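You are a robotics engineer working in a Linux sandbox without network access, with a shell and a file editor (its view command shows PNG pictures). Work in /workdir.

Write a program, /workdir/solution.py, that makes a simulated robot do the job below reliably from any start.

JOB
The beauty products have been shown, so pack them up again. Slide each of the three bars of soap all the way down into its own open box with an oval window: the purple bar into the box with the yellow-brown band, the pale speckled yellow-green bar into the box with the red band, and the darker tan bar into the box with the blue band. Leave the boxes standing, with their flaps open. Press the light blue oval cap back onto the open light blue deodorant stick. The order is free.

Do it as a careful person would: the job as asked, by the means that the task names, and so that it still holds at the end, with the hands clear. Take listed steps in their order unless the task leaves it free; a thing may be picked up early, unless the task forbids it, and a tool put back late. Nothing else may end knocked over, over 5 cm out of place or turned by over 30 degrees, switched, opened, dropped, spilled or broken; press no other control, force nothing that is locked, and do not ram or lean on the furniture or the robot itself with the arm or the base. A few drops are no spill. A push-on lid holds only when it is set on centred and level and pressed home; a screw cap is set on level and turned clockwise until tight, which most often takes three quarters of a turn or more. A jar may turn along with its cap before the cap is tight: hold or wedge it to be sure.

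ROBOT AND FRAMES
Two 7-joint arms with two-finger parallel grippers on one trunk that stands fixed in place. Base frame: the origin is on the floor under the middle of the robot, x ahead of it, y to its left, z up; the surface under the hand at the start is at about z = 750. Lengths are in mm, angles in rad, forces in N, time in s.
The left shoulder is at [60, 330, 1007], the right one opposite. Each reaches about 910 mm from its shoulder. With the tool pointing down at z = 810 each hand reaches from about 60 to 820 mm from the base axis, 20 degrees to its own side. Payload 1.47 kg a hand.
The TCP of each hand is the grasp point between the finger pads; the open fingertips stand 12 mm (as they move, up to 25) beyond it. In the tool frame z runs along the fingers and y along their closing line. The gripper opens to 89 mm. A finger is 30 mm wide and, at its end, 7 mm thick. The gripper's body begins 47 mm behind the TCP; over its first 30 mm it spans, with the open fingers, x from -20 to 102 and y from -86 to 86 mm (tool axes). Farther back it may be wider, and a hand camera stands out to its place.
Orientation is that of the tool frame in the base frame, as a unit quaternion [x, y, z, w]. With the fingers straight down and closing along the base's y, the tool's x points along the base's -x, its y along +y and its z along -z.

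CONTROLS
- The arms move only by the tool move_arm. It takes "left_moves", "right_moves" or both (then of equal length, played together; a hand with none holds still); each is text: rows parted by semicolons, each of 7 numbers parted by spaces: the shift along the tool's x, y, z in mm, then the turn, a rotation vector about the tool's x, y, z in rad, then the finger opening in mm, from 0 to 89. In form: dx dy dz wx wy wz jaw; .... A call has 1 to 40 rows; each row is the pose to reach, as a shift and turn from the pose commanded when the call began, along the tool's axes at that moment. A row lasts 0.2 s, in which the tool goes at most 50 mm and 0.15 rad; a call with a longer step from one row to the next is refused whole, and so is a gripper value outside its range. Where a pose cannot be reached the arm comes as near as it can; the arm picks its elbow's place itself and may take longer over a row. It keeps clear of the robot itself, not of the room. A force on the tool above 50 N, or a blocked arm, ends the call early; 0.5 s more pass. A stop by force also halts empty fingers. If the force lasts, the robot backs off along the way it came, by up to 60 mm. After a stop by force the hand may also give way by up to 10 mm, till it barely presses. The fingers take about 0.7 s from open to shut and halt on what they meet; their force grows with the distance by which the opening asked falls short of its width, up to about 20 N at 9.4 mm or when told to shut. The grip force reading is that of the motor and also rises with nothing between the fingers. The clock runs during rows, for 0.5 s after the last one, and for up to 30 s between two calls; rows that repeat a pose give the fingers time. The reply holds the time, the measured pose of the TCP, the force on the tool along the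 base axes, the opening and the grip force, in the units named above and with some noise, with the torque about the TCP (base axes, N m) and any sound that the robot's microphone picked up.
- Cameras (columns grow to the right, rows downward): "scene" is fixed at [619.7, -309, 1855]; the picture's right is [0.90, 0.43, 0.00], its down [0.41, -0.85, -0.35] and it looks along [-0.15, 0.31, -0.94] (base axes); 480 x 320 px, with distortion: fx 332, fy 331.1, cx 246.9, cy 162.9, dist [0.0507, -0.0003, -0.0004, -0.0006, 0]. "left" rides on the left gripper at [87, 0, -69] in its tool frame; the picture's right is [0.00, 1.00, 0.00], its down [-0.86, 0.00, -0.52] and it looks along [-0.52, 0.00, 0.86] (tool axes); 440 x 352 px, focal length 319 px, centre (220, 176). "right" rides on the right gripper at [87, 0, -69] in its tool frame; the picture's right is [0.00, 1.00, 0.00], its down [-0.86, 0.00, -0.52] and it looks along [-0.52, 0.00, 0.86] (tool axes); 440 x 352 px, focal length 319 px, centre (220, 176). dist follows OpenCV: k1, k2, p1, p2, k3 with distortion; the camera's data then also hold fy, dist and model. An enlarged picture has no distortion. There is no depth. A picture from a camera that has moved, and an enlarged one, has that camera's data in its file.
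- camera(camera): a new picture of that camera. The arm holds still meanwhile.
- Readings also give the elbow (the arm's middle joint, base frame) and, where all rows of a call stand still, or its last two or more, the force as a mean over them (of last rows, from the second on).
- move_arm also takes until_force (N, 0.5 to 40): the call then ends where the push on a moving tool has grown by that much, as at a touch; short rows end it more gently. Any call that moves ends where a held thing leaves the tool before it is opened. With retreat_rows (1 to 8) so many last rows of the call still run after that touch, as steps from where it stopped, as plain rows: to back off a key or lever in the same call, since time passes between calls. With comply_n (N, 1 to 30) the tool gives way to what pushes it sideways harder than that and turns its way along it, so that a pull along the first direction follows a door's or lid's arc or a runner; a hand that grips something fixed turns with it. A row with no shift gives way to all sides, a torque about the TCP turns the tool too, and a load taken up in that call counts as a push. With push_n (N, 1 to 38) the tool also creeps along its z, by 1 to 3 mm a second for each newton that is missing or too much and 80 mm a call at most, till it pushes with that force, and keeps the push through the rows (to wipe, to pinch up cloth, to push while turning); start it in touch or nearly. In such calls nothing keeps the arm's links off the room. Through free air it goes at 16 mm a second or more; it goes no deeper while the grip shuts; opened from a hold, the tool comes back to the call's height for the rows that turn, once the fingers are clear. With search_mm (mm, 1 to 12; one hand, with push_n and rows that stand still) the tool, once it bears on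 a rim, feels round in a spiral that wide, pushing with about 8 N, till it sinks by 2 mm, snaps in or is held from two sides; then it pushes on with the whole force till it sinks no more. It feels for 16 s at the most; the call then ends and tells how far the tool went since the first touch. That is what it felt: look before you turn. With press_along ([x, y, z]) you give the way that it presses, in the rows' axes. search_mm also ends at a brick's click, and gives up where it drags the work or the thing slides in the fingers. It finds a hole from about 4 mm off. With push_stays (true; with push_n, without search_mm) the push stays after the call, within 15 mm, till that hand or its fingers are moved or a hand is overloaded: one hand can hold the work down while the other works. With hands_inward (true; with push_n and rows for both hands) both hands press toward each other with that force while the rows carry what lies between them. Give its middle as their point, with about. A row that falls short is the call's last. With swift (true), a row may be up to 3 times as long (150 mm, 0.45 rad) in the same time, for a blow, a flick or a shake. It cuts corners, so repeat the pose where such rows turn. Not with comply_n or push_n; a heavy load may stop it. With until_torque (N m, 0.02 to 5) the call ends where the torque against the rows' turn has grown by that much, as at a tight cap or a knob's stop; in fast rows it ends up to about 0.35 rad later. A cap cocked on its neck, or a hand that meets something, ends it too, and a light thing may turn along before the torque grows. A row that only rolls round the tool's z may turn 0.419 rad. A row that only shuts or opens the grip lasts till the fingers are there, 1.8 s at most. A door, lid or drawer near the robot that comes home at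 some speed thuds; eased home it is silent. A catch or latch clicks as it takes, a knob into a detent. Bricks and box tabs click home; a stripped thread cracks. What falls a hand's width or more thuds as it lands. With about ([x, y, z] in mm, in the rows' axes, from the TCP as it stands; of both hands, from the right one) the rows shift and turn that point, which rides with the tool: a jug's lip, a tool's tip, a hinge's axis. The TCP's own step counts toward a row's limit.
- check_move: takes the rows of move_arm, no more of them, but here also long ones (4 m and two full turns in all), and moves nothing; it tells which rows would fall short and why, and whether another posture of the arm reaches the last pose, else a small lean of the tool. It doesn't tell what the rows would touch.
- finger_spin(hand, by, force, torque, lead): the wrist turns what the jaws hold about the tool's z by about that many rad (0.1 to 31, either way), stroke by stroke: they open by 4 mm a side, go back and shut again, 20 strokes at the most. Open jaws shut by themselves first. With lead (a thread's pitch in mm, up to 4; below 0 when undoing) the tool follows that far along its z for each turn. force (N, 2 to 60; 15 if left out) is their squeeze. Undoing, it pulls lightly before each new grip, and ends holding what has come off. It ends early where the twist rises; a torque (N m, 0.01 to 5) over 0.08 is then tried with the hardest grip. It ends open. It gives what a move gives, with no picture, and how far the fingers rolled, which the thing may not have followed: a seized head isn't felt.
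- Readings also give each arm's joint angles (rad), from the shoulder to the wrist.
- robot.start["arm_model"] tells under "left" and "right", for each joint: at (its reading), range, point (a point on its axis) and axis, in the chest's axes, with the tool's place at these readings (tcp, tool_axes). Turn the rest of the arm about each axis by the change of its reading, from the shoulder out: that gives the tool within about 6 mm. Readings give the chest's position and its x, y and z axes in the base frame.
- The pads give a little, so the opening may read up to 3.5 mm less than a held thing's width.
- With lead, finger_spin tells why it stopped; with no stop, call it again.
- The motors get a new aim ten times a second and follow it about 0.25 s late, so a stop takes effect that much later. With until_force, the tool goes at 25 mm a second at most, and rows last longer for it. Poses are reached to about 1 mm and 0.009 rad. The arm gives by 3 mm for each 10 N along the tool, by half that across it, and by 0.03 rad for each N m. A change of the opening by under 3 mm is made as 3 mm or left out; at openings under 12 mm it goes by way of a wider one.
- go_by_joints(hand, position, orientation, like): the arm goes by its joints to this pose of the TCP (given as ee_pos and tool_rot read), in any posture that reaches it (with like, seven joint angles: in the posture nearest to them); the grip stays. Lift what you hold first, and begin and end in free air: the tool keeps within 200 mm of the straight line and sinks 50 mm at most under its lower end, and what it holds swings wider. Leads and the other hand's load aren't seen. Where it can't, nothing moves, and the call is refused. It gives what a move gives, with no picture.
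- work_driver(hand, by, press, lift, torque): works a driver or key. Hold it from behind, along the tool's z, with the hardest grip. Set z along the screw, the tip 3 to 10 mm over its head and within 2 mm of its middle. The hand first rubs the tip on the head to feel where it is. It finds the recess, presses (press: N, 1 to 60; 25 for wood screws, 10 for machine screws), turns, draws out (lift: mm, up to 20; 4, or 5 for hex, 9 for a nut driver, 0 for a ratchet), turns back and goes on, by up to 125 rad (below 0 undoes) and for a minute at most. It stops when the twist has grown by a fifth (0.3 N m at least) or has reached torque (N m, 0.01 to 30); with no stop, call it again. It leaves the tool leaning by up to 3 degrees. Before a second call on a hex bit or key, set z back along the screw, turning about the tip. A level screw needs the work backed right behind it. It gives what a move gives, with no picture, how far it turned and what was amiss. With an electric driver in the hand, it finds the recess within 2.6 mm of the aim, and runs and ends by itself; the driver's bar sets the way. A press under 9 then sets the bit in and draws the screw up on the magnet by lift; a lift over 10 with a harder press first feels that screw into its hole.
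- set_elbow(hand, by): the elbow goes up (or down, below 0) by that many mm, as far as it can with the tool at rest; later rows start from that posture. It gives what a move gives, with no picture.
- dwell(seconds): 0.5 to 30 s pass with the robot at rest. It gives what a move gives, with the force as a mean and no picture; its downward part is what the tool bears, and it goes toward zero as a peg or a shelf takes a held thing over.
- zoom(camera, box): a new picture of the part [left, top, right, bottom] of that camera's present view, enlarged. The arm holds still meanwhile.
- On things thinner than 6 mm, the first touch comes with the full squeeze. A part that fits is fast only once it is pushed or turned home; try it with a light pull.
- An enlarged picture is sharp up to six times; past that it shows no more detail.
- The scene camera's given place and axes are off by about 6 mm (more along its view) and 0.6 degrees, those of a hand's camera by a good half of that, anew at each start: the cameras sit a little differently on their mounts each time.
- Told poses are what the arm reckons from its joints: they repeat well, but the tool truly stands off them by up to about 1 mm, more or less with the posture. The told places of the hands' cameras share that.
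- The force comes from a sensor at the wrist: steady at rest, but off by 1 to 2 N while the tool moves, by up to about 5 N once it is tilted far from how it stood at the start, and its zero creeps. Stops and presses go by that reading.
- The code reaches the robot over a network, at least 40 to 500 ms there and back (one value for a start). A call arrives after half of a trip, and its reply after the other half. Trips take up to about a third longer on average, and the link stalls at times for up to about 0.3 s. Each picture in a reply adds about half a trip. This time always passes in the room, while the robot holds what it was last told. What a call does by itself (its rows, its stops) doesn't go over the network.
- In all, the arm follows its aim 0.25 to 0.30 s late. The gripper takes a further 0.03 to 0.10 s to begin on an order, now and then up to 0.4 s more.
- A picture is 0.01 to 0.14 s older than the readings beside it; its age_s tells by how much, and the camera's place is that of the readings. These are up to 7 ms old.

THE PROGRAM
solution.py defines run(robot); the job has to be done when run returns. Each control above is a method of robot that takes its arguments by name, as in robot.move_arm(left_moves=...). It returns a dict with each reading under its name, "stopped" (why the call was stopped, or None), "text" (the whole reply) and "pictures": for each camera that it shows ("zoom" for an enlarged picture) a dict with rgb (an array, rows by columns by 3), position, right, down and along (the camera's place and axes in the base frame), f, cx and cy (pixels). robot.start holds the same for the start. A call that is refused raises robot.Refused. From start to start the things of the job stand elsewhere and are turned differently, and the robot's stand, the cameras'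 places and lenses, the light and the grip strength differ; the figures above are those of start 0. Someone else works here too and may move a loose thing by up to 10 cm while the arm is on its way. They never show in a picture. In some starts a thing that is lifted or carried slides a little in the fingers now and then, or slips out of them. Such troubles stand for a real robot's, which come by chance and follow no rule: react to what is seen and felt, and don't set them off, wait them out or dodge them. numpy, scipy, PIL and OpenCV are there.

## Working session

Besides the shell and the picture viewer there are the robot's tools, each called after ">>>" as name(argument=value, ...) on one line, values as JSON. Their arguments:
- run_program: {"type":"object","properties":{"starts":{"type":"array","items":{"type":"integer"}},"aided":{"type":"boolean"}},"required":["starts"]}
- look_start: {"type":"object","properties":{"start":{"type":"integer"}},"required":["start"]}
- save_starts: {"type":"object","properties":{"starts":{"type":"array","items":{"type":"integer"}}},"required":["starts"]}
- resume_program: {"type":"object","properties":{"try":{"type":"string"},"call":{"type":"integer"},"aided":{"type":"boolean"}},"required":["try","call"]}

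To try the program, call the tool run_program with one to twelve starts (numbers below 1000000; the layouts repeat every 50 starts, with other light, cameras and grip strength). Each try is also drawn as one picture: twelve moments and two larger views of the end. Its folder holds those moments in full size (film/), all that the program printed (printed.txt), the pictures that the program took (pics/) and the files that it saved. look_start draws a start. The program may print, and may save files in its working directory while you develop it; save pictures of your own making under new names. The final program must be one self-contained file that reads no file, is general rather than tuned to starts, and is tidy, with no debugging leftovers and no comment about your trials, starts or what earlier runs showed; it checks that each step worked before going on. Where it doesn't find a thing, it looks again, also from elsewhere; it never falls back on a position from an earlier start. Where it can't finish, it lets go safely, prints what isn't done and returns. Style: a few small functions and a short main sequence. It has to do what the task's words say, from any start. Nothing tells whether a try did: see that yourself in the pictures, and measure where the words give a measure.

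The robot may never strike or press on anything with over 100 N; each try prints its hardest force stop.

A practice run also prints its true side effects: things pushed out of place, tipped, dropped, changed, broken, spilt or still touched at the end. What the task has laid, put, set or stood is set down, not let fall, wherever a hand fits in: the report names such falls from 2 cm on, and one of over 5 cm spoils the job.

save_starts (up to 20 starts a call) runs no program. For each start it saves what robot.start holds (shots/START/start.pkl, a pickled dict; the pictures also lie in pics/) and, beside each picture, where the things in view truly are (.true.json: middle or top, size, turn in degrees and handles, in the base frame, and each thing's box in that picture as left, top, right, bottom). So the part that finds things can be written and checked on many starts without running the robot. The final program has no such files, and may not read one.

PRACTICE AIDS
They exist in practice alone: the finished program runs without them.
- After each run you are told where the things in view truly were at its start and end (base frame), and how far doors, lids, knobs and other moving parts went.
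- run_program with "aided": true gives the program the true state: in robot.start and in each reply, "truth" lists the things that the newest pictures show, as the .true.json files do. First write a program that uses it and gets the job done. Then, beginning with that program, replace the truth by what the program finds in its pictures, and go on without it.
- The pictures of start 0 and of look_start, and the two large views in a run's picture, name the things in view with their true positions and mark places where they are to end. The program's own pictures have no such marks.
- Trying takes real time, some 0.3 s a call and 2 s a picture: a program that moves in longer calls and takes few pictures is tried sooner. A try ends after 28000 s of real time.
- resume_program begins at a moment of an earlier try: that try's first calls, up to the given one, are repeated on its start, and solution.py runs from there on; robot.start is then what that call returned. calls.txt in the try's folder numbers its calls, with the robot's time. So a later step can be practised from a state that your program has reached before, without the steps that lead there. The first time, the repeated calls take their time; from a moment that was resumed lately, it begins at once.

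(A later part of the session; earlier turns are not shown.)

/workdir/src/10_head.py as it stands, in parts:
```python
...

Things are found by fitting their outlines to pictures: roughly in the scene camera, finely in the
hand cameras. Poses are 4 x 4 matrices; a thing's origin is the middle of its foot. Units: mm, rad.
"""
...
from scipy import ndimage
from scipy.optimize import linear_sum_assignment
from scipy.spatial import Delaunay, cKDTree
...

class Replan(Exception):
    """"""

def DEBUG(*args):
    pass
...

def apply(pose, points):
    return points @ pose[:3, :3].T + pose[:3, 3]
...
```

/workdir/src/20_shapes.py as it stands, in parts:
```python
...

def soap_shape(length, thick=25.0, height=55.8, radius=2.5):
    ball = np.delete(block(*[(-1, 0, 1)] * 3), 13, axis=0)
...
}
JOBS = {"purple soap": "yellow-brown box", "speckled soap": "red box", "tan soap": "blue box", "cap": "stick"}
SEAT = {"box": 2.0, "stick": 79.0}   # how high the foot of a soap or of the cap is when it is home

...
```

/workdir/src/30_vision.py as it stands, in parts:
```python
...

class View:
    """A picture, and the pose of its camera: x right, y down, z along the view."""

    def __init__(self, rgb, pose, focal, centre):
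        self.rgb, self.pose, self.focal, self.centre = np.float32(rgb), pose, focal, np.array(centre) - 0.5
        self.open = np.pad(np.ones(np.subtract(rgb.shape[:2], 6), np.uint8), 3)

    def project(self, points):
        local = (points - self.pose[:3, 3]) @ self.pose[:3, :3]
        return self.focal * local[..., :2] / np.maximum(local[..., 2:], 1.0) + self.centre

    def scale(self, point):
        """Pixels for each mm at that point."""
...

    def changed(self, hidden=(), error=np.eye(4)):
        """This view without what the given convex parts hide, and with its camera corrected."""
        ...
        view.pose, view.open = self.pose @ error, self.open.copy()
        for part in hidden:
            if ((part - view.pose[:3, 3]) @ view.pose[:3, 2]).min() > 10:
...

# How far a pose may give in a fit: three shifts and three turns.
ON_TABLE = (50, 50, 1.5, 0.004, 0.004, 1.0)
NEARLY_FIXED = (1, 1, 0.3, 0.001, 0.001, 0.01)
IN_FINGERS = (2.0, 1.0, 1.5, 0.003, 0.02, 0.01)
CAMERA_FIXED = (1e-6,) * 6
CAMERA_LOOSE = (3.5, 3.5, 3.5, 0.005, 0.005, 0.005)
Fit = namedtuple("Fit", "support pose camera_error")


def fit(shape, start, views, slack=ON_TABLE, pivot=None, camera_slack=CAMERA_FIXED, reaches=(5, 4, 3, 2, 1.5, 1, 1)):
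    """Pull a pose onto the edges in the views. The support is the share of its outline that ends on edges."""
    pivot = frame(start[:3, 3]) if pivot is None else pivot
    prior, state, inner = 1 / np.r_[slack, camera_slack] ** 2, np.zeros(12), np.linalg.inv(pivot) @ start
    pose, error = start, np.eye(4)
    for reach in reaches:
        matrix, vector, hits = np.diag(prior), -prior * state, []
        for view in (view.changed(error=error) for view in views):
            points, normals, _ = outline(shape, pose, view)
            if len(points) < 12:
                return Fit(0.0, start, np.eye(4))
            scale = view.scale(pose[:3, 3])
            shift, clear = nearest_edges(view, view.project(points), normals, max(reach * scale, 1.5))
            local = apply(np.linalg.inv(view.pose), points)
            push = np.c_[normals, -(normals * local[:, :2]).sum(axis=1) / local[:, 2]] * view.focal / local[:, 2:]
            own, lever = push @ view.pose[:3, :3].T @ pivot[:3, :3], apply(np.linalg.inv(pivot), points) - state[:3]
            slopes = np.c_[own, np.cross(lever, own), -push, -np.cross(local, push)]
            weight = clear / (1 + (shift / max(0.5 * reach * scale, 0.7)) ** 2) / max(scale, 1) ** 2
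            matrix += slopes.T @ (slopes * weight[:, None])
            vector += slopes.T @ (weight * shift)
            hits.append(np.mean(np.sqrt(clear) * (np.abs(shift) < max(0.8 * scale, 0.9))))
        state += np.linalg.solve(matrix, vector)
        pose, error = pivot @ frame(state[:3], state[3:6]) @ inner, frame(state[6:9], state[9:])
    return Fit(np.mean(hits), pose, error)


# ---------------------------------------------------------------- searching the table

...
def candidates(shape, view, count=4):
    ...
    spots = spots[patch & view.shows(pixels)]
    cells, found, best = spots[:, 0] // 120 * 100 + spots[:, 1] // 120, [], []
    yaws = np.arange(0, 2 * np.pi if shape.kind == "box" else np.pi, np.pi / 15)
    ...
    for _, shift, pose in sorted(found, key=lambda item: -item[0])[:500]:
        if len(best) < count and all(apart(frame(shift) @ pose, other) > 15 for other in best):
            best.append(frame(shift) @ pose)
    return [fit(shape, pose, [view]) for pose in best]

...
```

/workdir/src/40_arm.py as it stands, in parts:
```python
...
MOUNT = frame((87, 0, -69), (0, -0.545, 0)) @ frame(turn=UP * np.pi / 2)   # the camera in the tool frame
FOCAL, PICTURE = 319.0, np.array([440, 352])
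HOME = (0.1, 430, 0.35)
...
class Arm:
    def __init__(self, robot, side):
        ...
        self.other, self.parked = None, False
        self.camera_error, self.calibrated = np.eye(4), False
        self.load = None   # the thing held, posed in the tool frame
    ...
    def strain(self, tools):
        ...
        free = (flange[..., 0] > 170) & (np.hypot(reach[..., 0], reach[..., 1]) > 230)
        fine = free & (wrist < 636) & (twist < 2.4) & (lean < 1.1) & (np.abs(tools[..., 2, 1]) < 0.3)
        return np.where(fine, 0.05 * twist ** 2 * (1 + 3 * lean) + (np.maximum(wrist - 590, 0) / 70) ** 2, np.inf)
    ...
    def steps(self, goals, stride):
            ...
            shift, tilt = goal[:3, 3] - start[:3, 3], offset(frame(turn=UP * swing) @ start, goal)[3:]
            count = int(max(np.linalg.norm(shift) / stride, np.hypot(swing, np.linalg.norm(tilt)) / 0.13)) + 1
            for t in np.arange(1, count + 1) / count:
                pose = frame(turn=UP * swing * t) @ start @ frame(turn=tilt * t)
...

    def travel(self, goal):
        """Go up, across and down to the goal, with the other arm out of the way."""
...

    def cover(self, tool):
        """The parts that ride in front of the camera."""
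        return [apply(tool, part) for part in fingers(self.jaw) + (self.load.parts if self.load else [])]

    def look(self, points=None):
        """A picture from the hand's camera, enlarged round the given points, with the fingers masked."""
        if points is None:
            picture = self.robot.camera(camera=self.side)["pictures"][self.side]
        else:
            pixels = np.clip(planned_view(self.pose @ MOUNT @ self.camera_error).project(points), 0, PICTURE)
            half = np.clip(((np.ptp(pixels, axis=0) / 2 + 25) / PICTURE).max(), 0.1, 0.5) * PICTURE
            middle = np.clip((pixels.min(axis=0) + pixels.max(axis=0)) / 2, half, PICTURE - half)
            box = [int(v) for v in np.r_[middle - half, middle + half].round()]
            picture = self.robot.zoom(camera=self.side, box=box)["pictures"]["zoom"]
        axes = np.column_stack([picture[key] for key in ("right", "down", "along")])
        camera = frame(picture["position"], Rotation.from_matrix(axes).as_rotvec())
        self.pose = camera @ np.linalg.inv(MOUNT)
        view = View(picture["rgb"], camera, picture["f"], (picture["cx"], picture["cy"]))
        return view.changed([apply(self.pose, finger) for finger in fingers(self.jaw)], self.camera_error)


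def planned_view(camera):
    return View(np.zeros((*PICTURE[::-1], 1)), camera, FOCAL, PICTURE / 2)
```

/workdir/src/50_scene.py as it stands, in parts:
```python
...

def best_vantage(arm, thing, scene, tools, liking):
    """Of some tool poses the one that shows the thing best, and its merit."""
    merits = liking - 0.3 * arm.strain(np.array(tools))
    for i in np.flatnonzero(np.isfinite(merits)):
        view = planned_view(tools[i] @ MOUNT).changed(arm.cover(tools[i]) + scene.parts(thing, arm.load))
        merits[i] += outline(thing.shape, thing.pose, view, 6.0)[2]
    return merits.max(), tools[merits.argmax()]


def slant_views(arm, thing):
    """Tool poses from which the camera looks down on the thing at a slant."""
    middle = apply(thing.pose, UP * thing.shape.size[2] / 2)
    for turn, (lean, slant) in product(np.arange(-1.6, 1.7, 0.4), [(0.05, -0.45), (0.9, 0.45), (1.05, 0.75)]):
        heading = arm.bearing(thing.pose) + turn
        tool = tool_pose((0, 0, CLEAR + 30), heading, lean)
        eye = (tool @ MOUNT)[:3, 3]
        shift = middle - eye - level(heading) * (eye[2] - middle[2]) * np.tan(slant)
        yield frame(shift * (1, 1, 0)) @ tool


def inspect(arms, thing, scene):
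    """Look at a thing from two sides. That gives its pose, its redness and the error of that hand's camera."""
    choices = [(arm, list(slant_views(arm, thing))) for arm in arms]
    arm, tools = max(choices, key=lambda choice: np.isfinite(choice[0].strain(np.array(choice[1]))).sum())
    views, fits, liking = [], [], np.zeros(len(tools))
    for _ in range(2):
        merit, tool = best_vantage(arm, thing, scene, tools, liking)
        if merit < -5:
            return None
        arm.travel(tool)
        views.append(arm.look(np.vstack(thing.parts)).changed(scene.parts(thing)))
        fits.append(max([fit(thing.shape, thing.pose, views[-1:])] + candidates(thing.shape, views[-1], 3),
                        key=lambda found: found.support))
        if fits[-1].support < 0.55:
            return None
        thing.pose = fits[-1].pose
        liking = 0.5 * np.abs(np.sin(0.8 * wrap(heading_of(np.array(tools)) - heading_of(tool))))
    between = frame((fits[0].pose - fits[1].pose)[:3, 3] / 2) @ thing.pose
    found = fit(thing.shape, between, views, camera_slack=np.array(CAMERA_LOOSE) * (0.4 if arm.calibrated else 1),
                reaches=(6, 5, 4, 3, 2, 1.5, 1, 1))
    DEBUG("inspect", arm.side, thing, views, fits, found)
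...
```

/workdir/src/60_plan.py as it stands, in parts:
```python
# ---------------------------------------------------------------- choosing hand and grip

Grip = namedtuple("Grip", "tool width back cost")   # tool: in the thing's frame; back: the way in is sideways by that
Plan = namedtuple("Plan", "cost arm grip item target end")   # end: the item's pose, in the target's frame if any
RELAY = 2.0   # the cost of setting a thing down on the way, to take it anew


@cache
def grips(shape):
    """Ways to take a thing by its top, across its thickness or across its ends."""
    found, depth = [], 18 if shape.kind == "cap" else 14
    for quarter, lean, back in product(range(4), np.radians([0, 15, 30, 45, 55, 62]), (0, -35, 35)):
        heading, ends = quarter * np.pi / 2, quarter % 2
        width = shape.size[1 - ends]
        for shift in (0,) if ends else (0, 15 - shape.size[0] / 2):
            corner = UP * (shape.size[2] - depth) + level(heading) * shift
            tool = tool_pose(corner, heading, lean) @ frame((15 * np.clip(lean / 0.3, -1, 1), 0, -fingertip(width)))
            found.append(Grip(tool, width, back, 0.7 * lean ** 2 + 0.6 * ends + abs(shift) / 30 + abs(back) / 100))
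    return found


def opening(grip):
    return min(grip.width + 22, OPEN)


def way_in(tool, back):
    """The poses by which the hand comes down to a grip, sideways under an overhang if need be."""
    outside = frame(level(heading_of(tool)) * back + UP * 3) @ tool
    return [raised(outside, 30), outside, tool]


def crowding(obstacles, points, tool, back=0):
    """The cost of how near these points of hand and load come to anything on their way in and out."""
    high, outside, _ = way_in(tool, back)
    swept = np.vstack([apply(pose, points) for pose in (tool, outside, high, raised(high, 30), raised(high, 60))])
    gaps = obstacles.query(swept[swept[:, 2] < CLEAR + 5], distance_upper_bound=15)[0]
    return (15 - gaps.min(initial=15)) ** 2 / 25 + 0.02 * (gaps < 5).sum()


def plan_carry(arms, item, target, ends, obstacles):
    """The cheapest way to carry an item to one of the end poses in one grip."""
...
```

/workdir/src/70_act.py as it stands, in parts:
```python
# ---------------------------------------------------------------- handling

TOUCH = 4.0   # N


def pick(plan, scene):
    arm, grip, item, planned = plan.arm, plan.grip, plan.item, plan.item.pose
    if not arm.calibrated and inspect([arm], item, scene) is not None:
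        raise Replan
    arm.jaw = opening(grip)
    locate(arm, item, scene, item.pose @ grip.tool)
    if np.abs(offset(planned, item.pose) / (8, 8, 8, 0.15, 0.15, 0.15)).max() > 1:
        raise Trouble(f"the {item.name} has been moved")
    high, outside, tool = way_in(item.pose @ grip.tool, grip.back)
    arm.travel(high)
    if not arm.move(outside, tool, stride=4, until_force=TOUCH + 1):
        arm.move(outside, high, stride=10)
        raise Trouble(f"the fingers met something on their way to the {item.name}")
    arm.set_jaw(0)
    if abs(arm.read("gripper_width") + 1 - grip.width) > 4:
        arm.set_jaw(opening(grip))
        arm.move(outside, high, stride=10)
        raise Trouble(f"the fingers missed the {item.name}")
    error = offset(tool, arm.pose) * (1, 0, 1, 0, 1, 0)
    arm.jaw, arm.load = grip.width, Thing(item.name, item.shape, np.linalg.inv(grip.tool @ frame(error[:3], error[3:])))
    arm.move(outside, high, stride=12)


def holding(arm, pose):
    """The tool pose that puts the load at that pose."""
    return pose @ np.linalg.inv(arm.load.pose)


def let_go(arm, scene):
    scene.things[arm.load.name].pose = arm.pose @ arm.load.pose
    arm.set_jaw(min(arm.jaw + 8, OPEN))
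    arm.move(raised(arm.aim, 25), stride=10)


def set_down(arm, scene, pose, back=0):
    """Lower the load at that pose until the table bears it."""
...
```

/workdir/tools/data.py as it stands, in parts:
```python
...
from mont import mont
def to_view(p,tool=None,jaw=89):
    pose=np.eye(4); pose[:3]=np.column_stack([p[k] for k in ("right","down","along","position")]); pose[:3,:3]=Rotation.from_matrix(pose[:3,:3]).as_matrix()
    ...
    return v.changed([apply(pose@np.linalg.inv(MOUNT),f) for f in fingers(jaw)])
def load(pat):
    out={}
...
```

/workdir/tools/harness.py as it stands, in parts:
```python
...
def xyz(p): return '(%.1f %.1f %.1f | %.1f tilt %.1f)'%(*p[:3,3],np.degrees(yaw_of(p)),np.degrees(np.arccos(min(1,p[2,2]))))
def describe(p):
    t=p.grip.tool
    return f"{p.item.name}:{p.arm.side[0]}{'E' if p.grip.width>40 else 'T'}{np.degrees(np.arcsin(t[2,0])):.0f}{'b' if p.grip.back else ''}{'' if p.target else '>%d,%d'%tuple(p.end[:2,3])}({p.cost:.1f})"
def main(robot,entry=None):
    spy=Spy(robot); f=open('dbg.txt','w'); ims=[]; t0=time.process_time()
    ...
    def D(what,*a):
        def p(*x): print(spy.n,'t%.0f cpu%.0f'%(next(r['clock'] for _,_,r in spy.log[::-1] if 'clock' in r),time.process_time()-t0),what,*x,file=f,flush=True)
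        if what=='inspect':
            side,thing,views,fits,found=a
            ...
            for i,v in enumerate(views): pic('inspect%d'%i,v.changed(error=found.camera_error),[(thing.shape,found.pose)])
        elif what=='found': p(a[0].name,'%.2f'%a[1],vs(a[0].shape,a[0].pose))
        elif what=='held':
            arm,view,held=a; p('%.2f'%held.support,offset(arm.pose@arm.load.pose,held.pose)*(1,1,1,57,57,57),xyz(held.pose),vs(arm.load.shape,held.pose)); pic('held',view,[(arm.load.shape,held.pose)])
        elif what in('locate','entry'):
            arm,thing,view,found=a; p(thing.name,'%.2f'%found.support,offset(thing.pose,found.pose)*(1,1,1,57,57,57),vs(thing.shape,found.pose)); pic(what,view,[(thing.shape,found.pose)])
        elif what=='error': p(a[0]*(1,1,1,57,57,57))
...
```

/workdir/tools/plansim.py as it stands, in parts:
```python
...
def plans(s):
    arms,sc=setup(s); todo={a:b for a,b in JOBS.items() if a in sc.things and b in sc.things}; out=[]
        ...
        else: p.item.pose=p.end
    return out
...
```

```bash
cd /workdir; cp -r src /tmp/src_v1; python - <<'E'
import re
def sub(path,a,b,count=1):
    s=open(path).read(); assert a in s,(path,a); open(path,'w').write(s.replace(a,b,count))
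def between(path,a,b,new):
    s=open(path).read(); i=s.index(a); j=s.index(b,i) if b else len(s); open(path,'w').write(s[:i]+new+s[j:])
H,S,V,A,C,P,X=['src/'+n for n in ('10_head.py','20_shapes.py','30_vision.py','40_arm.py','50_scene.py','60_plan.py','70_act.py')]
sub(H,'Things are found by fitting their outlines to pictures: roughly in the scene camera, finely in the\nhand cameras. Poses','Things are found by fitting their outlines to the pictures of the hand cameras.\nPoses')
sub(H,'import linear_sum_assignment','import least_squares, linear_sum_assignment')
between(H,'class Replan','def DEBUG','')
sub(H,'def apply(','''def turned(pose, turn, about):
    """That pose, turned about a point; turn and point are in its own axes."""
    return pose @ frame(about, turn) @ frame(-np.asarray(about))


def apply(''')
sub(S,'thick=25.0','thick=24.6')
between(V,'class View:','    def project','''class View:
    """A picture from an arm's camera, whose axes are x right, y down and z along the view."""

    def __init__(self, arm, told, rgb=np.zeros((352, 440, 1)), focal=319.0, centre=(220, 176)):
        self.arm, self.told, self.rgb, self.focal, self.centre = arm, told, np.float32(rgb), focal, np.array(centre) - 0.5
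        self.open = np.pad(np.ones(np.subtract(rgb.shape[:2], 6), np.uint8), 3)

    @property
    def pose(self):
        return self.told @ self.arm.camera_error

''')
between(V,'    def changed','        for part in hidden','''    def without(self, hidden):
        """This view without what the given convex parts hide."""
        view = copy(self)
        view.open = self.open.copy()
''')
between(V,'# How far a pose may give','# ---------------------------------------------------------------- searching','''# How far a pose may give in a fit: three shifts and three turns.
FREE = (20, 20, 20, 0.1, 0.1, 0.5)
ON_TABLE = (50, 50, 0.3, 0.001, 0.001, 1.0)
NEARLY_FIXED = (1, 1, 0.1, 0.001, 0.001, 0.01)
IN_FINGERS = (5, 1, 5, 0.003, 0.1, 0.005)
WIDE, NARROW = (6, 4, 3, 2, 1.5, 1, 1), (2, 1.5, 1.5, 1, 1)   # how far each round of a fit looks for edges
Fit = namedtuple("Fit", "support pose")


def fit(shape, start, view, slack=ON_TABLE, reaches=WIDE, pivot=None):
    """Pull a pose onto the edges in a view. The support is the share of its outline that ends on edges."""
    pivot = raised(frame(start[:3, 3]), shape.size[2]) if pivot is None else pivot
    prior, state, pose = 1 / np.square(slack), np.zeros(6), start
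    for reach in reaches:
        points, normals, _ = outline(shape, pose, view)
        if len(points) < 12:
            return Fit(0.0, start)
        scale = view.scale(pose[:3, 3])
        shift, clear = nearest_edges(view, view.project(points), normals, max(reach * scale, 1.5))
        local = apply(np.linalg.inv(view.pose), points)
        push = np.c_[normals, -(normals * local[:, :2]).sum(axis=1) / local[:, 2]] * view.focal / local[:, 2:]
        push = push @ view.pose[:3, :3].T @ pivot[:3, :3]
        slopes = np.c_[push, np.cross(apply(np.linalg.inv(pivot), points) - state[:3], push)]
        weight = clear / (1 + (shift / max(0.5 * reach * scale, 0.7)) ** 2) / max(scale, 1) ** 2
        state += np.linalg.solve(np.diag(prior) + slopes.T @ (slopes * weight[:, None]),
                                 slopes.T @ (weight * shift) - prior * state)
        pose = pivot @ frame(state[:3], state[3:]) @ np.linalg.inv(pivot) @ start
    return Fit(np.mean(np.sqrt(clear) * (np.abs(shift) < max(0.8 * scale, 0.9))), pose)


def best(fits):
    return max(fits, key=lambda found: found.support, default=Fit(0.0, None))


''')
s=open(V).read()
s=s.replace('cells, found, best = spots','cells, found, picks = spots').replace('if len(best) < count and all(apart(frame(shift) @ pose, other) > 15 for other in best):\n            best.append','if len(picks) < count and all(apart(frame(shift) @ pose, other) > 15 for other in picks):\n            picks.append').replace('[fit(shape, pose, [view]) for pose in best]','[fit(shape, pose, view, LOOSELY_ON_TABLE) for pose in picks]')
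s=s.replace('ON_TABLE = (50, 50, 0.3, 0.001, 0.001, 1.0)','LOOSELY_ON_TABLE = (50, 50, 1.5, 0.004, 0.004, 1.0)\nON_TABLE = (50, 50, 0.1, 0.001, 0.001, 1.0)')
open(V,'w').write(s)

sub(A,'FOCAL, PICTURE = 319.0, np.array([440, 352])','PICTURE = np.array([440, 352])')
sub(A,'self.camera_error, self.calibrated = np.eye(4), False','self.camera_error, self.sightings = np.eye(4), []')
sub(A,'wrist < 636','wrist < 645')
sub(A,'''            count = int(max(np.linalg.norm(shift) / stride, np.hypot(swing, np.linalg.norm(tilt)) / 0.13)) + 1
''','''            count = int(max(np.linalg.norm(shift) / stride, np.hypot(swing, np.linalg.norm(tilt)) / min(stride / 45, 0.13))) + 1
''')
between(A,'    def look(',None,'''    def look(self, points=None):
        """A picture from the hand's camera, enlarged round the given points."""
        if points is None:
            picture = self.robot.camera(camera=self.side)["pictures"][self.side]
        else:
            pixels = np.clip(View(self, self.pose @ MOUNT).project(points), 0, PICTURE)
            half = np.clip(((np.ptp(pixels, axis=0) / 2 + 25) / PICTURE).max(), 0.1, 0.5) * PICTURE
            middle = np.clip((pixels.min(axis=0) + pixels.max(axis=0)) / 2, half, PICTURE - half)
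            box = [int(v) for v in np.r_[middle - half, middle + half].round()]
            picture = self.robot.zoom(camera=self.side, box=box)["pictures"]["zoom"]
        axes = np.column_stack([picture[key] for key in ("right", "down", "along")])
        camera = frame(picture["position"], Rotation.from_matrix(axes).as_rotvec())
        self.pose = camera @ np.linalg.inv(MOUNT)
        return View(self, camera, picture["rgb"], picture["f"], (picture["cx"], picture["cy"]))

    def calibrate(self, thing, views):
        """Find how the camera sits on its mount: a thing must stand on the table, and in one place in all views."""
        def misfits(error):
            rows = [error / (5, 5, 5, 0.006, 0.006, 0.006)]
            for middle, sightings in self.sightings:
                poses = [told @ frame(error[:3], error[3:]) @ seen @ frame(middle) for told, seen in sightings]
                mean = np.mean(poses, axis=0)
                true = standing(*mean[:2, 3], yaw_of(mean)) @ frame(middle)
                rows += [offset(true, pose) / (0.6, 0.6, 1.0, 0.008, 0.008, 0.004) for pose in poses]
            return np.concatenate(rows)

        seen = [(view.told, np.linalg.inv(view.pose) @ fit(thing.shape, thing.pose, view, FREE).pose) for view in views]
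        self.sightings.append((UP * thing.shape.size[2] * 0.7, seen))
        error = least_squares(misfits, np.zeros(6), loss="soft_l1", x_scale="jac").x
        self.camera_error = frame(error[:3], error[3:])
        DEBUG("calibrate", self.side, error * (1, 1, 1, 57, 57, 57))


''')
sub(A,'''    def cover(self, tool):
        """The parts that ride in front of the camera."""
''','''    def cover(self, tool=None):
        """The parts that ride in front of the camera."""
        tool = self.pose if tool is None else tool
''')
between(C,'def best_vantage',None,'''def best_vantage(arm, thing, scene, tools, liking):
    """Of some tool poses the one that shows the thing best, or None."""
    merits = liking - 0.3 * arm.strain(np.array(tools))
    for i in np.flatnonzero(np.isfinite(merits)):
        view = View(arm, tools[i] @ MOUNT).without(arm.cover(tools[i]) + scene.parts(thing, arm.load))
        merits[i] += outline(thing.shape, thing.pose, view, 6.0)[2]
    return tools[merits.argmax()] if np.isfinite(merits.max()) else None


def slant_views(arm, thing):
    """Tool poses from which the camera looks down on the thing at a slant."""
    middle = apply(thing.pose, UP * thing.shape.size[2] / 2)
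    for turn, (lean, slant) in product(np.arange(-1.6, 1.7, 0.4), [(0.05, -0.45), (0.9, 0.45), (1.05, 0.75)]):
        heading = arm.bearing(thing.pose) + turn
        tool = tool_pose((0, 0, CLEAR + 30), heading, lean)
        eye = (tool @ MOUNT)[:3, 3]
        shift = middle - eye - level(heading) * (eye[2] - middle[2]) * np.tan(slant)
        yield frame(shift * (1, 1, 0)) @ tool


def inspect(arms, thing, scene):
    """Look closely at a thing from two sides; gives the views, or none if it isn't there."""
    choices = [(arm, list(slant_views(arm, thing))) for arm in arms]
    arm, tools = max(choices, key=lambda choice: np.isfinite(choice[0].strain(np.array(choice[1]))).sum())
    views, liking = [], np.zeros(len(tools))
    for _ in range(2):
        tool = best_vantage(arm, thing, scene, tools, liking)
        if tool is None:
            return []
        arm.travel(tool)
        view = arm.look(np.vstack(thing.parts)).without(arm.cover() + scene.parts(thing))
        guess = best([fit(thing.shape, thing.pose, view, LOOSELY_ON_TABLE)] + candidates(thing.shape, view, 3))
        found = fit(thing.shape, guess.pose, view, FREE)
        DEBUG("inspect", arm, thing, view, found)
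        if found.support < 0.7 or (views and apart(thing.pose, found.pose) > 20):
            return []
        thing.pose = upright(found.pose)
        views.append(view)
        liking = 0.5 * np.abs(np.sin(0.8 * wrap(heading_of(np.array(tools)) - heading_of(tool))))
    return views


def upright(pose):
    return standing(*pose[:2, 3], yaw_of(pose))


def guesses(shape, views):
    """Poses at which a shape may stand, the best supported first."""
    fits = sorted((found for view in views for found in candidates(shape, view)), key=lambda found: -found.support)
    rated = []
    for found in fits[:20]:
        near = [view for view in views if outline(shape, found.pose, view)[2] > 0.7]
        supports = sorted((fit(shape, found.pose, view, LOOSELY_ON_TABLE).support for view in near), reverse=True)
        rated.append((np.mean((supports + [0.7, 0.0])[:2]), upright(found.pose)))
    return [pose for support, pose in sorted(rated, key=lambda item: -item[0]) if support > 0.55]


def find(arms, scene, names, views):
    """Find the named things, which are of one kind, and tell them apart by their colour."""
    shape, found, tried = THINGS[names[0]][0], [], []
    for pose in guesses(shape, views):
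        if len(found) < len(names) and not scene.taken(pose) and all(apart(pose, other) > 25 for other in tried):
            tried.append(pose)
            thing = Thing(f"thing {len(found)}", shape, pose)
            close = inspect(arms, thing, scene)
            if close and not scene.taken(thing.pose):
                scene.things[thing.name] = thing
                tints = [tint for view in close for tint in redness(shape, fit(shape, thing.pose, view, FREE).pose, view)]
                found.append((thing, close, np.median(tints or [0.0])))
    misfit = np.reshape([(tint - THINGS[name][1]) ** 2 for *_, tint in found for name in names], (-1, len(names)))
    for i, j in zip(*linear_sum_assignment(misfit)):
        thing, close, tint = found[i]
        thing = scene.things[names[j]] = Thing(names[j], THINGS[names[j]][0], scene.things.pop(thing.name).pose)
        close[0].arm.calibrate(thing, close)
        thing.pose = upright(fit(thing.shape, thing.pose, close[1]).pose)
        DEBUG("found", thing, tint, close)


def survey(arms, scene, wanted):
    """Sweep the table with both hand cameras, find the wanted things, and map the rest."""
    views = []
    for arm in arms:
        arm.jaw = OPEN
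        for post in SWEEPS[scene.sweeps % 2]:
            arm.travel(arm.outpost(*post))
            views.append(arm.look().without(arm.cover()))
    scene.sweeps += 1
    for kind in ("box", "stick", "soap", "cap"):
        names = [name for name in wanted if THINGS[name][0].kind == kind]
        if names:
            find(arms, scene, names, views)
    scene.clutter = clutter([view.without(scene.parts()) for view in views])


def look_at(arm, thing, scene):
    """A view of the thing; on the way it measures how the load sits in the fingers."""
    view = arm.look(np.vstack(thing.parts + arm.cover()[2:]))
    if arm.load:
        pads, start = arm.pose @ frame(UP * 15), arm.pose @ arm.load.pose
        held = fit(arm.load.shape, start, view, IN_FINGERS, NARROW, pads)
        if held.support < 0.85:
            slips = [frame((x, 0, z), (0, turn, 0)) for x, z, turn in block((-10, 0, 10), (0, 8), (-0.5, -0.25, 0, 0.25, 0.5))]
            starts = [pads @ slip @ np.linalg.inv(pads) @ start for slip in slips]
            held = best([held] + [fit(arm.load.shape, start, view, IN_FINGERS, WIDE, pads) for start in starts])
        DEBUG("held", arm, view, held)
        if held.support > 0.6:
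            arm.load.pose = np.linalg.inv(arm.pose) @ held.pose
    return view.without(arm.cover() + scene.parts(thing, arm.load))


def locate(arm, thing, scene, tool):
    """Measure a thing's pose anew from near that tool pose, and follow the thing if it has been moved."""
    offsets = block((-150, -100, -50, 0, 50), (-60, 0, 60), [0])
    start = thing.pose
    for _ in range(3):
        near = arm.above(frame((thing.pose - start)[:3, 3]) @ tool)
        tools = [frame(apply(frame(turn=UP * heading_of(near)), shift)) @ near for shift in offsets]
        vantage = best_vantage(arm, thing, scene, tools, -np.linalg.norm(offsets, axis=1) / 700)
        if vantage is None:
            raise Trouble(f"the {thing.name} is out of the {arm.side} hand's reach")
        arm.travel(vantage)
        view = look_at(arm, thing, scene)
        found = fit(thing.shape, thing.pose, view)
        DEBUG("locate", arm, thing, view, found)
        if found.support > 0.7:
            thing.pose = upright(found.pose)
            return view
        found = best(candidates(thing.shape, arm.look().without(arm.cover() + scene.parts(thing, arm.load))))
        if found.support < 0.7:
            break
        thing.pose = upright(found.pose)
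    del scene.things[thing.name]
    raise Trouble(f"the {thing.name} is not where it was")


def still_there(arm, thing, scene):
    """Check from where the hand is that a thing has not been moved, as far as it can be seen."""
    view = look_at(arm, thing, scene)
    if outline(thing.shape, thing.pose, view)[2] < 0.1:
        return True
    found = fit(thing.shape, thing.pose, view, NEARLY_FIXED, NARROW)
    DEBUG("check", arm, thing, view, found)
    return found.support > 0.45


''')
open(P,'w').write('''# ---------------------------------------------------------------- choosing hand and grip

Grip = namedtuple("Grip", "tool width cost")   # tool: in the thing's frame
Step = namedtuple("Step", "cost arm grip pose back")   # taking or leaving a thing at a pose; see way_in for back
RELAY = 2.0   # the cost of setting a thing down on the way, to take it anew


@cache
def grips(shape):
    """Ways to take a thing by its top, across its thickness or across its ends."""
    found, depth = [], 18 if shape.kind == "cap" else 15
    for quarter, lean in product(range(4), np.radians([0, 15, 30, 45, 55, 62])):
        heading, ends = quarter * np.pi / 2, quarter % 2
        width = shape.size[1 - ends]
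        for shift in (0,) if ends else (0, 15 - shape.size[0] / 2):
            corner = UP * (shape.size[2] - depth) + level(heading) * shift
            tool = tool_pose(corner, heading, lean) @ frame((15 * np.clip(lean / 0.3, -1, 1), 0, -fingertip(width)))
            found.append(Grip(tool, width, 0.7 * lean ** 2 + 0.6 * ends + abs(shift) / 30))
    return found


def opening(grip):
    return min(grip.width + 22, OPEN)


def way_in(tool, back):
    """The tool poses by which the hand comes down to a grip; under an overhang it comes in from so far back."""
    outside = frame(level(heading_of(tool)) * back + UP * 3) @ tool
    return [raised(outside, 30), outside, tool]


def way_home(shape, tool, seat):
    """The tool poses that bring an item to its seat. A soap dips one edge in, moves it to the wall, and levels out."""
    if shape.kind == "cap":
        return [raised(seat, rise) @ tool for rise in (32, 0)]
    ahead = level(round(heading_of(tool) / (np.pi / 2)) * np.pi / 2)
    edge, tilt = -ahead * shape.size / 2, np.cross(ahead, UP) * (0.14 if abs(ahead[0]) > 0.5 else 0.28)
    rim = raised(seat, RIM - seat[2, 3])
    poses = [turned(rim @ frame(ahead * forward + UP * rise), tilt * tipped, edge) @ tool
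             for forward, rise, tipped in [(3, 7, 1), (3, -4.5, 1), (-1.8, -5, 1), (-2.3, -6, 0), (0, -12, 0)]]
    lowest = apply(poses[-1], np.vstack(fingers(25 if abs(ahead[0]) > 0.5 else 80)))[:, 2].min()
    return poses + [raised(poses[-1], RIM + 4 - lowest)]


def effort(arm, item, grip, way, obstacles):
    """The cost of going along these tool poses, and up from the first: strain, and nearness to anything."""
    cost = arm.strain(np.array([way[-1], raised(way[-1], CLEAR + 65 - way[-1][2, 3])])).max()
    if cost == np.inf:
        return cost
    points = np.vstack([hand(opening(grip)), apply(np.linalg.inv(grip.tool), item.shape.points)])
    swept = np.vstack([apply(pose, points) for pose in [*way, raised(way[0], 30), raised(way[0], 60)]])
    gaps = obstacles.query(swept[swept[:, 2] < CLEAR + 5], distance_upper_bound=15)[0]
    return cost + (15 - gaps.min(initial=15)) ** 2 / 25 + 0.02 * (gaps < 5).sum()


def cheapest(steps):
    return min(steps, key=lambda step: step.cost)


def on_table(arm, item, grip, pose, obstacles):
    """The best way to take or leave an item that stands at that pose."""
    steps = []
    for back in (0, -35, 35):
        cost = effort(arm, item, grip, way_in(pose @ grip.tool, back), obstacles) + abs(back) / 100
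        steps.append(Step(cost + grip.cost / 2, arm, grip, pose, back))
        if not 0.5 < cost < np.inf:
            break
    return cheapest(steps)


def at_target(arm, item, grip, target, obstacles):
    """The better way round to bring an item home; the step's pose is in the target's frame."""
    seats = [frame(UP * SEAT[target.shape.kind], UP * turn) for turn in (0, np.pi)]
    costs = [effort(arm, item, grip, way_home(item.shape, grip.tool, target.pose @ seat), obstacles) for seat in seats]
    return Step(min(costs) + grip.cost / 2, arm, grip, seats[np.argmin(costs)], 0)


def free_spots(scene, obstacles, count=8):
    """Poses at open places on the cloth among the things, for setting one down."""
    spots = GRID[::12, ::12].reshape(-1, 3)
    spots = spots[scene.field.find_simplex(spots[:, :2]) >= 0]
    room = np.minimum(obstacles.query(spots + UP * 10)[0], obstacles.query(spots + UP * 60)[0])
    merit = np.minimum(room, 90) - 0.1 * np.hypot(spots[:, 0] - 450, spots[:, 1])
    spots = [spots[i] for i in np.argsort(-merit) if room[i] > 55][:count]
    return [frame(spot, UP * yaw) for spot, yaw in product(spots, np.arange(8) * np.pi / 4)]


Plan = namedtuple("Plan", "cost item take leave target")   # without a target the item is left on the table


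def plan_job(arms, scene, item, target):
    """The next carry that brings an item home: there at once, or to a place where it can be taken anew."""
    around, beside = scene.obstacles(item), scene.obstacles(item, target)
    holds = list(product(arms, grips(item.shape)))
    takes = [on_table(arm, item, grip, item.pose, around) for arm, grip in holds]
    gives = [at_target(arm, item, grip, target, beside) for arm, grip in holds]
    plans = [Plan(take.cost + give.cost, item, take, give, target) for take, give in zip(takes, gives)]
    take, give = cheapest(takes), cheapest(gives)
    if take.cost + RELAY + give.cost < cheapest(plans).cost:
        for pose in free_spots(scene, around):
            leave = cheapest(on_table(take.arm, item, take.grip, pose @ frame(turn=UP * turn), around) for turn in (0, np.pi))
            again = on_table(give.arm, item, give.grip, pose, around)
            plans.append(Plan(take.cost + leave.cost + RELAY / 2 + again.cost + give.cost, item, take, leave, None))
    return cheapest(plans)


''')
sub(S,'SEAT = {','RIM = TABLE + 66.7\nSEAT = {')
open(X,'w').write('''# ---------------------------------------------------------------- handling

TOUCH = 4.0   # N


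def pick(item, step, scene):
    arm, grip = step.arm, step.grip
    arm.jaw = opening(grip)
    if not arm.sightings and (views := inspect([arm], item, scene)):
        arm.calibrate(item, views)
    locate(arm, item, scene, item.pose @ grip.tool)
    high, outside, tool = way_in(item.pose @ grip.tool, step.back)
    if np.abs(offset(step.pose, item.pose) / (12, 12, 12, 0.15, 0.15, 0.15)).max() > 1:
        raise Trouble(f"the {item.name} has been moved")
    arm.travel(high)
    if not still_there(arm, item, scene):
        raise Trouble(f"the {item.name} has been moved")
    if not arm.creep(outside, tool, stride=4, until_force=TOUCH + 1):
        arm.move(outside, high, stride=10)
        raise Trouble(f"the fingers met something on their way to the {item.name}")
    arm.set_jaw(0)
    if abs(arm.read("gripper_width") + 1 - grip.width) > 4:
        arm.set_jaw(opening(grip))
        arm.move(outside, high, stride=10)
        raise Trouble(f"the fingers missed the {item.name}")
    error = offset(tool, arm.pose) * (1, 0, 1, 0, 1, 0)
    arm.jaw, arm.load = grip.width, Thing(item.name, item.shape, np.linalg.inv(grip.tool @ frame(error[:3], error[3:])))
    arm.move(outside, high, stride=12)


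def holding(arm, pose):
    """The tool pose that puts the load at that pose."""
    return pose @ np.linalg.inv(arm.load.pose)


def set_down(step, scene):
    """Lower the load at the step's pose until the table bears it."""
    arm = step.arm
    arm.travel(way_in(holding(arm, step.pose), step.back)[0])
    look_at(arm, arm.load, scene)
    high, outside, tool = way_in(holding(arm, step.pose), step.back)
    arm.creep(high, raised(outside, 3), raised(tool, 6), stride=8)
    if arm.move(raised(arm.aim, -14), stride=1, until_force=TOUCH):
        DEBUG("no touch")
    scene.things[arm.load.name].pose = step.pose
    arm.set_jaw(opening(step.grip))
    arm.move(raised(outside, 3), high, stride=10)


def bring_home(step, target, scene):
    """Lower the load into the box or over the stick, as far as the fingers may go."""
    def way():
        return way_home(arm.load.shape, np.linalg.inv(arm.load.pose), target.pose @ step.pose)

    arm = step.arm
    for _ in range(3):
        locate(arm, target, scene, way()[-1])
        if arm.strain(way()[-1]) == np.inf:
            raise Trouble(f"the {target.name} is out of the {arm.side} hand's reach")
        arm.travel(way()[0])
        if not still_there(arm, target, scene):
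            continue
        if abs(offset(step.grip.tool, np.linalg.inv(arm.load.pose))[4]) > 0.2:
            raise Trouble(f"the {arm.load.name} has turned in the fingers")
        arm.creep(*way(), stride=1.4, until_force=TOUCH)
        short = arm.pose[2, 3] - way()[-1][2, 3]
        DEBUG("inside", short, arm.reply)
        if short < 7:
            return
        print(f"the {arm.load.name} caught on the {target.name}")
        arm.move(raised(arm.aim, short + 5), stride=5)
    raise Trouble(f"the {arm.load.name} would not go to the {target.name}")


def press(arm, depth, force):
    """Push straight down; tells whether something snapped in."""
    heard = [arm.reply.get("heard")]
    arm.move(raised(arm.aim, -depth), stride=1.0, until_force=force)
    DEBUG("press", arm.reply)
    return any(heard + [arm.reply.get("heard")])


def rise_over_seat(plan, scene):
    """How far the item stands above its seat, by a picture; None if it isn't seen there."""
    arm, item, target = plan.leave.arm, plan.item, plan.target
    view = locate(arm, target, scene, target.pose @ plan.leave.pose @ plan.leave.grip.tool)
    seat = target.pose @ plan.leave.pose
    DEBUG("pic", "home", view, [(item.shape, seat)])
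    return 0


def carry_out(plan, scene):
    """Do one carry; tells whether the item is home after it."""
    arm = plan.take.arm
    pick(plan.item, plan.take, scene)
    if plan.target is None:
        set_down(plan.leave, scene)
        return False
    try:
        bring_home(plan.leave, plan.target, scene)
    except Dropped:
        raise
    except Trouble:
        set_down(plan.take, scene)
        raise
    if plan.item.shape.kind == "cap":
        press(arm, 14, 15)
    del scene.things[plan.item.name]
    arm.set_jaw(min(arm.jaw + 8, OPEN))
    arm.move(raised(arm.aim, 25), stride=10)
    arm.jaw = OPEN
    return rise_over_seat(plan, scene) == 0


def run(robot):
    arms = left, right = Arm(robot, "left"), Arm(robot, "right")
    left.other, right.other = right, left
    scene, todo, troubles = Scene(), dict(JOBS), 0
    while todo and troubles < 4:
        try:
            wanted = [name for pair in todo.items() for name in pair if name not in scene.things]
            if wanted and scene.sweeps < 2:
                survey(arms, scene, wanted)
                if scene.sweeps == 1:
                    scene.field = Delaunay([thing.pose[:2, 3] for thing in scene.things.values()])
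                continue
            plans = [plan_job(arms, scene, scene.things[item], scene.things[target])
                     for item, target in todo.items() if item in scene.things and target in scene.things]
            if not plans or cheapest(plans).cost == np.inf:
                break
            plan = cheapest(plans)
            DEBUG("plan", plan, scene)
            if carry_out(plan, scene):
                del todo[plan.item.name]
        except Dropped as dropped:
            troubles += 1
            print(f"the {dropped} slipped out of the fingers")
            del scene.things[str(dropped)]
            plan.take.arm.set_jaw(OPEN)
        except Trouble as trouble:
            troubles += 1
            print(trouble)
    for arm in arms:
        arm.go(arm.outpost(*HOME))
    for item, target in todo.items():
        print(f"not done: the {item} is not home at the {target}")
''')
sub(A,'    def travel(','''    def creep(self, *goals, **options):
        """A move that makes up for how far the tool now stands off its aim."""
        return self.move(*[self.aim @ np.linalg.inv(self.pose) @ goal for goal in goals], **options)

    def travel(''')
# dev tools
between('tools/data.py','def to_view','def load','''class FakeArm:
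    def __init__(s,e=np.eye(4)): s.camera_error=e; s.sightings=[]; s.side='?'
    calibrate=Arm.calibrate
def to_view(p,arm=None,jaw=89):
    pose=np.eye(4); pose[:3]=np.column_stack([p[k] for k in ("right","down","along","position")]); pose[:3,:3]=Rotation.from_matrix(pose[:3,:3]).as_matrix()
    v=View(arm or FakeArm(),pose,p['rgb'],p['f'],(p['cx'],p['cy']))
    return v.without([apply(pose@np.linalg.inv(MOUNT),f) for f in fingers(jaw)]) if jaw else v
''')
D='''def describe(p):
    g=p.take.grip; t=g.tool
    return f"{p.item.name[:3]}:{p.take.arm.side[0]}{'E' if g.width>40 else 'T'}{np.degrees(np.arcsin(t[2,0])):.0f}{'b' if p.take.back else ''}{'' if p.target else '>%d,%d'%tuple(p.leave.pose[:2,3])}({p.take.cost:.1f}+{p.leave.cost:.1f})"
'''
between('tools/harness.py','def describe','def main',D)
between('tools/plansim.py','def describe','def plans',D)
between('tools/plansim.py','        out.append(','    return out','''        out.append((p,))
        if p.target: del todo[p.item.name]; del sc.things[p.item.name]
        else: p.item.pose=p.leave.pose
''')
between('tools/harness.py',"        if what=='inspect':","        elif what=='found'","        if what=='calibrate': p(*a)\n")
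sub('tools/harness.py',"what in('locate','entry')","what in('locate','check','inspect')")
sub('tools/harness.py',"p(thing.name,'%.2f'%found.support","p(arm.side[0],thing.name,'%.2f'%found.support,'seen %.2f'%outline(thing.shape,found.pose,view)[2]")
E
sh tools/build.sh; cat > /tmp/e5.py <<'E'
import sys; sys.path.insert(0,'/workdir/tools')
from layouts import *
import pickle,sol
np.set_printoptions(precision=2,suppress=True,linewidth=160)
sol.DEBUG=print
L=pickle.load(open('/tmp/l13.pkl','rb')); T=layout(0); A={'left':FakeArm(),'right':FakeArm()}
V={21:'lavender soap box',26:'oatmeal soap box',31:'mint soap box',35:'deodorant stick',40:'oatmeal soap',45:'lavender soap',50:'mint soap',55:'deodorant cap'}
for i,n in V.items():
    a=A[L[i][2]['camera']]; a.side=L[i][2]['camera']; vs=[to_view(L[k][3]['pictures']['zoom'],a) for k in (i,i+2)]; s=shp(n)
    p=best(fit(s,T[n]@frame(turn=UP*t),vs[1],FREE) for t in (0,np.pi)).pose
    th=Thing(n,s,upright(p)); a.calibrate(th,vs)
    for v in vs: f=fit(s,th.pose,v); print('   ',n,'%.2f'%f.support,(f.pose-T[n])[:3,3])
E
python /tmp/e5.py; timeout 500 python tools/plansim.py '[0,2,8,12,18,20,25,34,35,40,41,48,49]'
```

```text
calibrate left [ 0.04  0.88  2.8  -0.19  0.05  0.03]
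    lavender soap box 0.99 [0.09 0.33 0.03]
    lavender soap box 0.97 [-0.12  0.15  0.06]
calibrate right [ 1.53 -2.5   9.28 -0.19  0.04  0.03]
    oatmeal soap box 1.00 [-0.45  0.39  0.03]
    oatmeal soap box 0.97 [-0.34  0.25 -0.04]
calibrate left [-0.19  1.26  3.36 -0.06  0.07 -0.01]
    mint soap box 0.97 [-0.96  0.27  0.07]
    mint soap box 0.98 [-0.69  0.06  0.06]
calibrate left [-0.28  0.44  3.79 -0.18  0.07 -0.03]
    deodorant stick 0.96 [ 0.47 -0.27 -0.01]
    deodorant stick 0.97 [1.37 0.12 0.01]
calibrate right [ 1.72 -2.92  9.15 -0.22  0.05  0.04]
    oatmeal soap 1.00 [-0.71  0.81  0.  ]
    oatmeal soap 1.00 [0.05 0.43 0.02]
calibrate left [-0.03  0.95  3.81 -0.12  0.1  -0.  ]
    lavender soap 1.00 [ 0.24  0.02 -0.02]
    lavender soap 1.00 [-0.01  0.07 -0.  ]
calibrate right [ 1.85 -3.16  9.12 -0.24  0.04  0.03]
    mint soap 1.00 [0.12 0.75 0.02]
    mint soap 1.00 [0.43 0.81 0.  ]
calibrate left [-0.22  1.29  3.46 -0.04  0.13  0.04]
    deodorant cap 1.00 [ 0.58  0.39 -0.02]
    deodorant cap 1.00 [ 0.34  0.2  -0.01]
0 tan:rT0(0.0+0.1) pur:rT0(0.0+0.1) spe:lT45(0.2+0.7) cap:lT55(0.7+0.8) 4s
2 tan:lT0(0.0+0.0) pur:lT30(0.2+0.1) cap:lT45(0.5+6.6) 4s
8 pur:rT0(0.0+0.1) spe:rT15(0.0+0.0) tan:lT0(0.0+0.1) cap:lE55b(1.0+0.8) 6s
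12 spe:rT0(0.0+0.1) pur:rT15(0.0+0.0) tan:lT0(0.0+0.1) cap:lE62(0.7+1.3) 4s
18 pur:rT0(0.0+0.0) tan:lT0(0.1+0.0) cap:lT30(0.3+0.5) spe:lT0>408,-12(0.0+0.0) spe:rE62(0.7+1.2) 5s
20 cap:lE15(0.3+0.7) spe:lE45>648,132(0.7+0.5) spe:lT0(0.1+0.1) tan:rT62>648,180(0.9+0.5) tan:lT15(0.0+0.2) pur:lT30(3.8+0.3) 8s
25 tan:lT0(0.0+0.0) pur:lT0(0.0+0.0) spe:lT15(0.0+0.0) cap:lT0(0.1+2.5) 4s
34 pur:lT30(0.3+0.3) tan:lE30(0.6+0.5) cap:lE15>360,228(0.3+0.3) cap:rT0(0.0+0.1) spe:lT62>456,324(9.7+1.0) spe:lE30(0.5+0.5) 6s
35 spe:lT30(0.1+0.4) tan:lT30(0.5+0.3) cap:lT15(0.5+0.4) pur:lE62(1.3+1.9) 3s
40 pur:lT0(0.0+0.0) tan:lT0(0.1+0.1) spe:lT30(0.1+0.2) cap:lE55b(1.1+0.7) 5s
41 tan:rT0(0.0+0.0) spe:lT0(0.0+0.1) cap:lE45(0.5+0.5) pur:lT0b(1.4+0.5) 6s
48 spe:lT0(0.0+0.0) pur:lT0(0.0+0.1) tan:rT15(0.0+0.1) cap:lE55b(1.0+1.2) 4s
49 pur:rT0(0.0+0.0) tan:lT0(0.0+0.0) spe:rT0(0.0+0.1) cap:lT45(0.9+1.1) 4s
```

>>> run_program(starts=[50], aided=true)

```text
start 50: the program ran to its end; ended at 359 s after 182 calls; force stops 0; side effects: none; picture: runs/014_start50/film.png
truly, at the start (base frame, mm): lavender soap middle [310.0, -29.0, 778.0], turned -149.0 degrees; lavender soap box top [468.0, -132.0, 752.0], turned -87.0 degrees; mint soap middle [374.0, -346.0, 778.0], turned -69.0 degrees; mint soap box top [772.0, 24.0, 752.0], turned -81.0 degrees; oatmeal soap middle [310.0, 131.0, 778.0], turned 44.0 degrees; oatmeal soap box top [614.0, -137.0, 752.0], turned 85.0 degrees; deodorant stick middle [877.0, 238.0, 802.0], turned 126.0 degrees; lavender soap box flap middle [499.0, -130.0, 823.0], turned to 160.0 degrees (shut 0.0, open 160.0); lavender soap box middle [468.0, -132.0, 783.0], turned -87.0 degrees; oatmeal soap box flap middle [583.0, -135.0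, 823.0], turned to 160.0 degrees (shut 0.0, open 160.0); deodorant cap middle [520.0, 240.0, 767.0], turned -90.0 degrees; perfume vial middle [571.0, -207.0, 758.0], turned -93.0 degrees; oatmeal soap box middle [614.0, -137.0, 783.0], turned 85.0 degrees; perfume sample box flap middle [573.0, -261.0, 759.0], turned to 0.0 degrees (shut 0.0, open 160.0); perfume cap middle [615.0, -209.0, 758.0], turned -93.0 degrees; citrus perfume spray head middle [618.0, -209.0, 758.0], slid to -0.0 (shut 0.0, open 2.0)
truly, at the end (base frame, mm): lavender soap middle [466.0, -136.0, 780.0], turned -87.0 degrees; mint soap middle [374.0, -345.0, 778.0], turned -69.0 degrees; mint soap box top [772.0, 24.0, 752.0], turned -81.0 degrees; oatmeal soap middle [615.0, -137.0, 780.0], turned 86.0 degrees; deodorant stick middle [877.0, 238.0, 802.0], turned 126.0 degrees; silk hydrangea bunch middle [732.0, -469.0, 876.0], turned -90.0 degrees; yellow cage lid middle [595.0, -398.0, 835.0], turned to -0.0 degrees (shut 0.0, open 105.0); black cage lid middle [625.0, -500.0, 844.0], turned to -0.0 degrees (shut 0.0, open 105.0)
truly, parts that move: lavender soap box flap turns from 0 (shut) to 160 (open) degrees: 160 at the start, 160 to 160 on the way, 160 at the end; oatmeal soap box flap turns from 0 (shut) to 160 (open) degrees: 160 at the start, 160 to 160 on the way, 160 at the end; perfume sample box flap turns from 0 (shut) to 160 (open) degrees: 0 at the start, 0 to 0 on the way, 0 at the end; citrus perfume spray head slides from 0 (shut) to 2 (open) mm: -0 at the start, -0 to -0 on the way, -0 at the end; yellow cage lid turns from 0 (shut) to 105 (open) degrees: -0 at the start, -0 to -0 on the way, -0 at the end; yellow cage hook turns from 0 (shut) to 80 (open) degrees: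 -0 at the start, -0 to -0 on the way, -0 at the end; mint soap box flap turns from 0 (shut) to 160 (open) degrees: 160 at the start, 160 to 160 on the way, 160 at the end; face oil box flap turns from 0 (shut) to 160 (open) degrees: -0 at the start, -0 to -0 on the way, -0 at the end
55 pur:rT0(0.0+0.1)
73 tan:lT30(0.5+0.2)
the tan soap caught on the blue box
97 spe:lT45(0.6+0.8)
the red box is not where it was
141 spe:lT45(0.6+0.7)
the red box is not where it was
163 cap:lT45(1.0+1.8)
the stick is out of the left hand's reach
178 cap:lT45(1.0+2.5)
the cap has been moved
not done: the speckled soap is not home at the red box
not done: the cap is not home at the stick
calls 182 cpu 50
```

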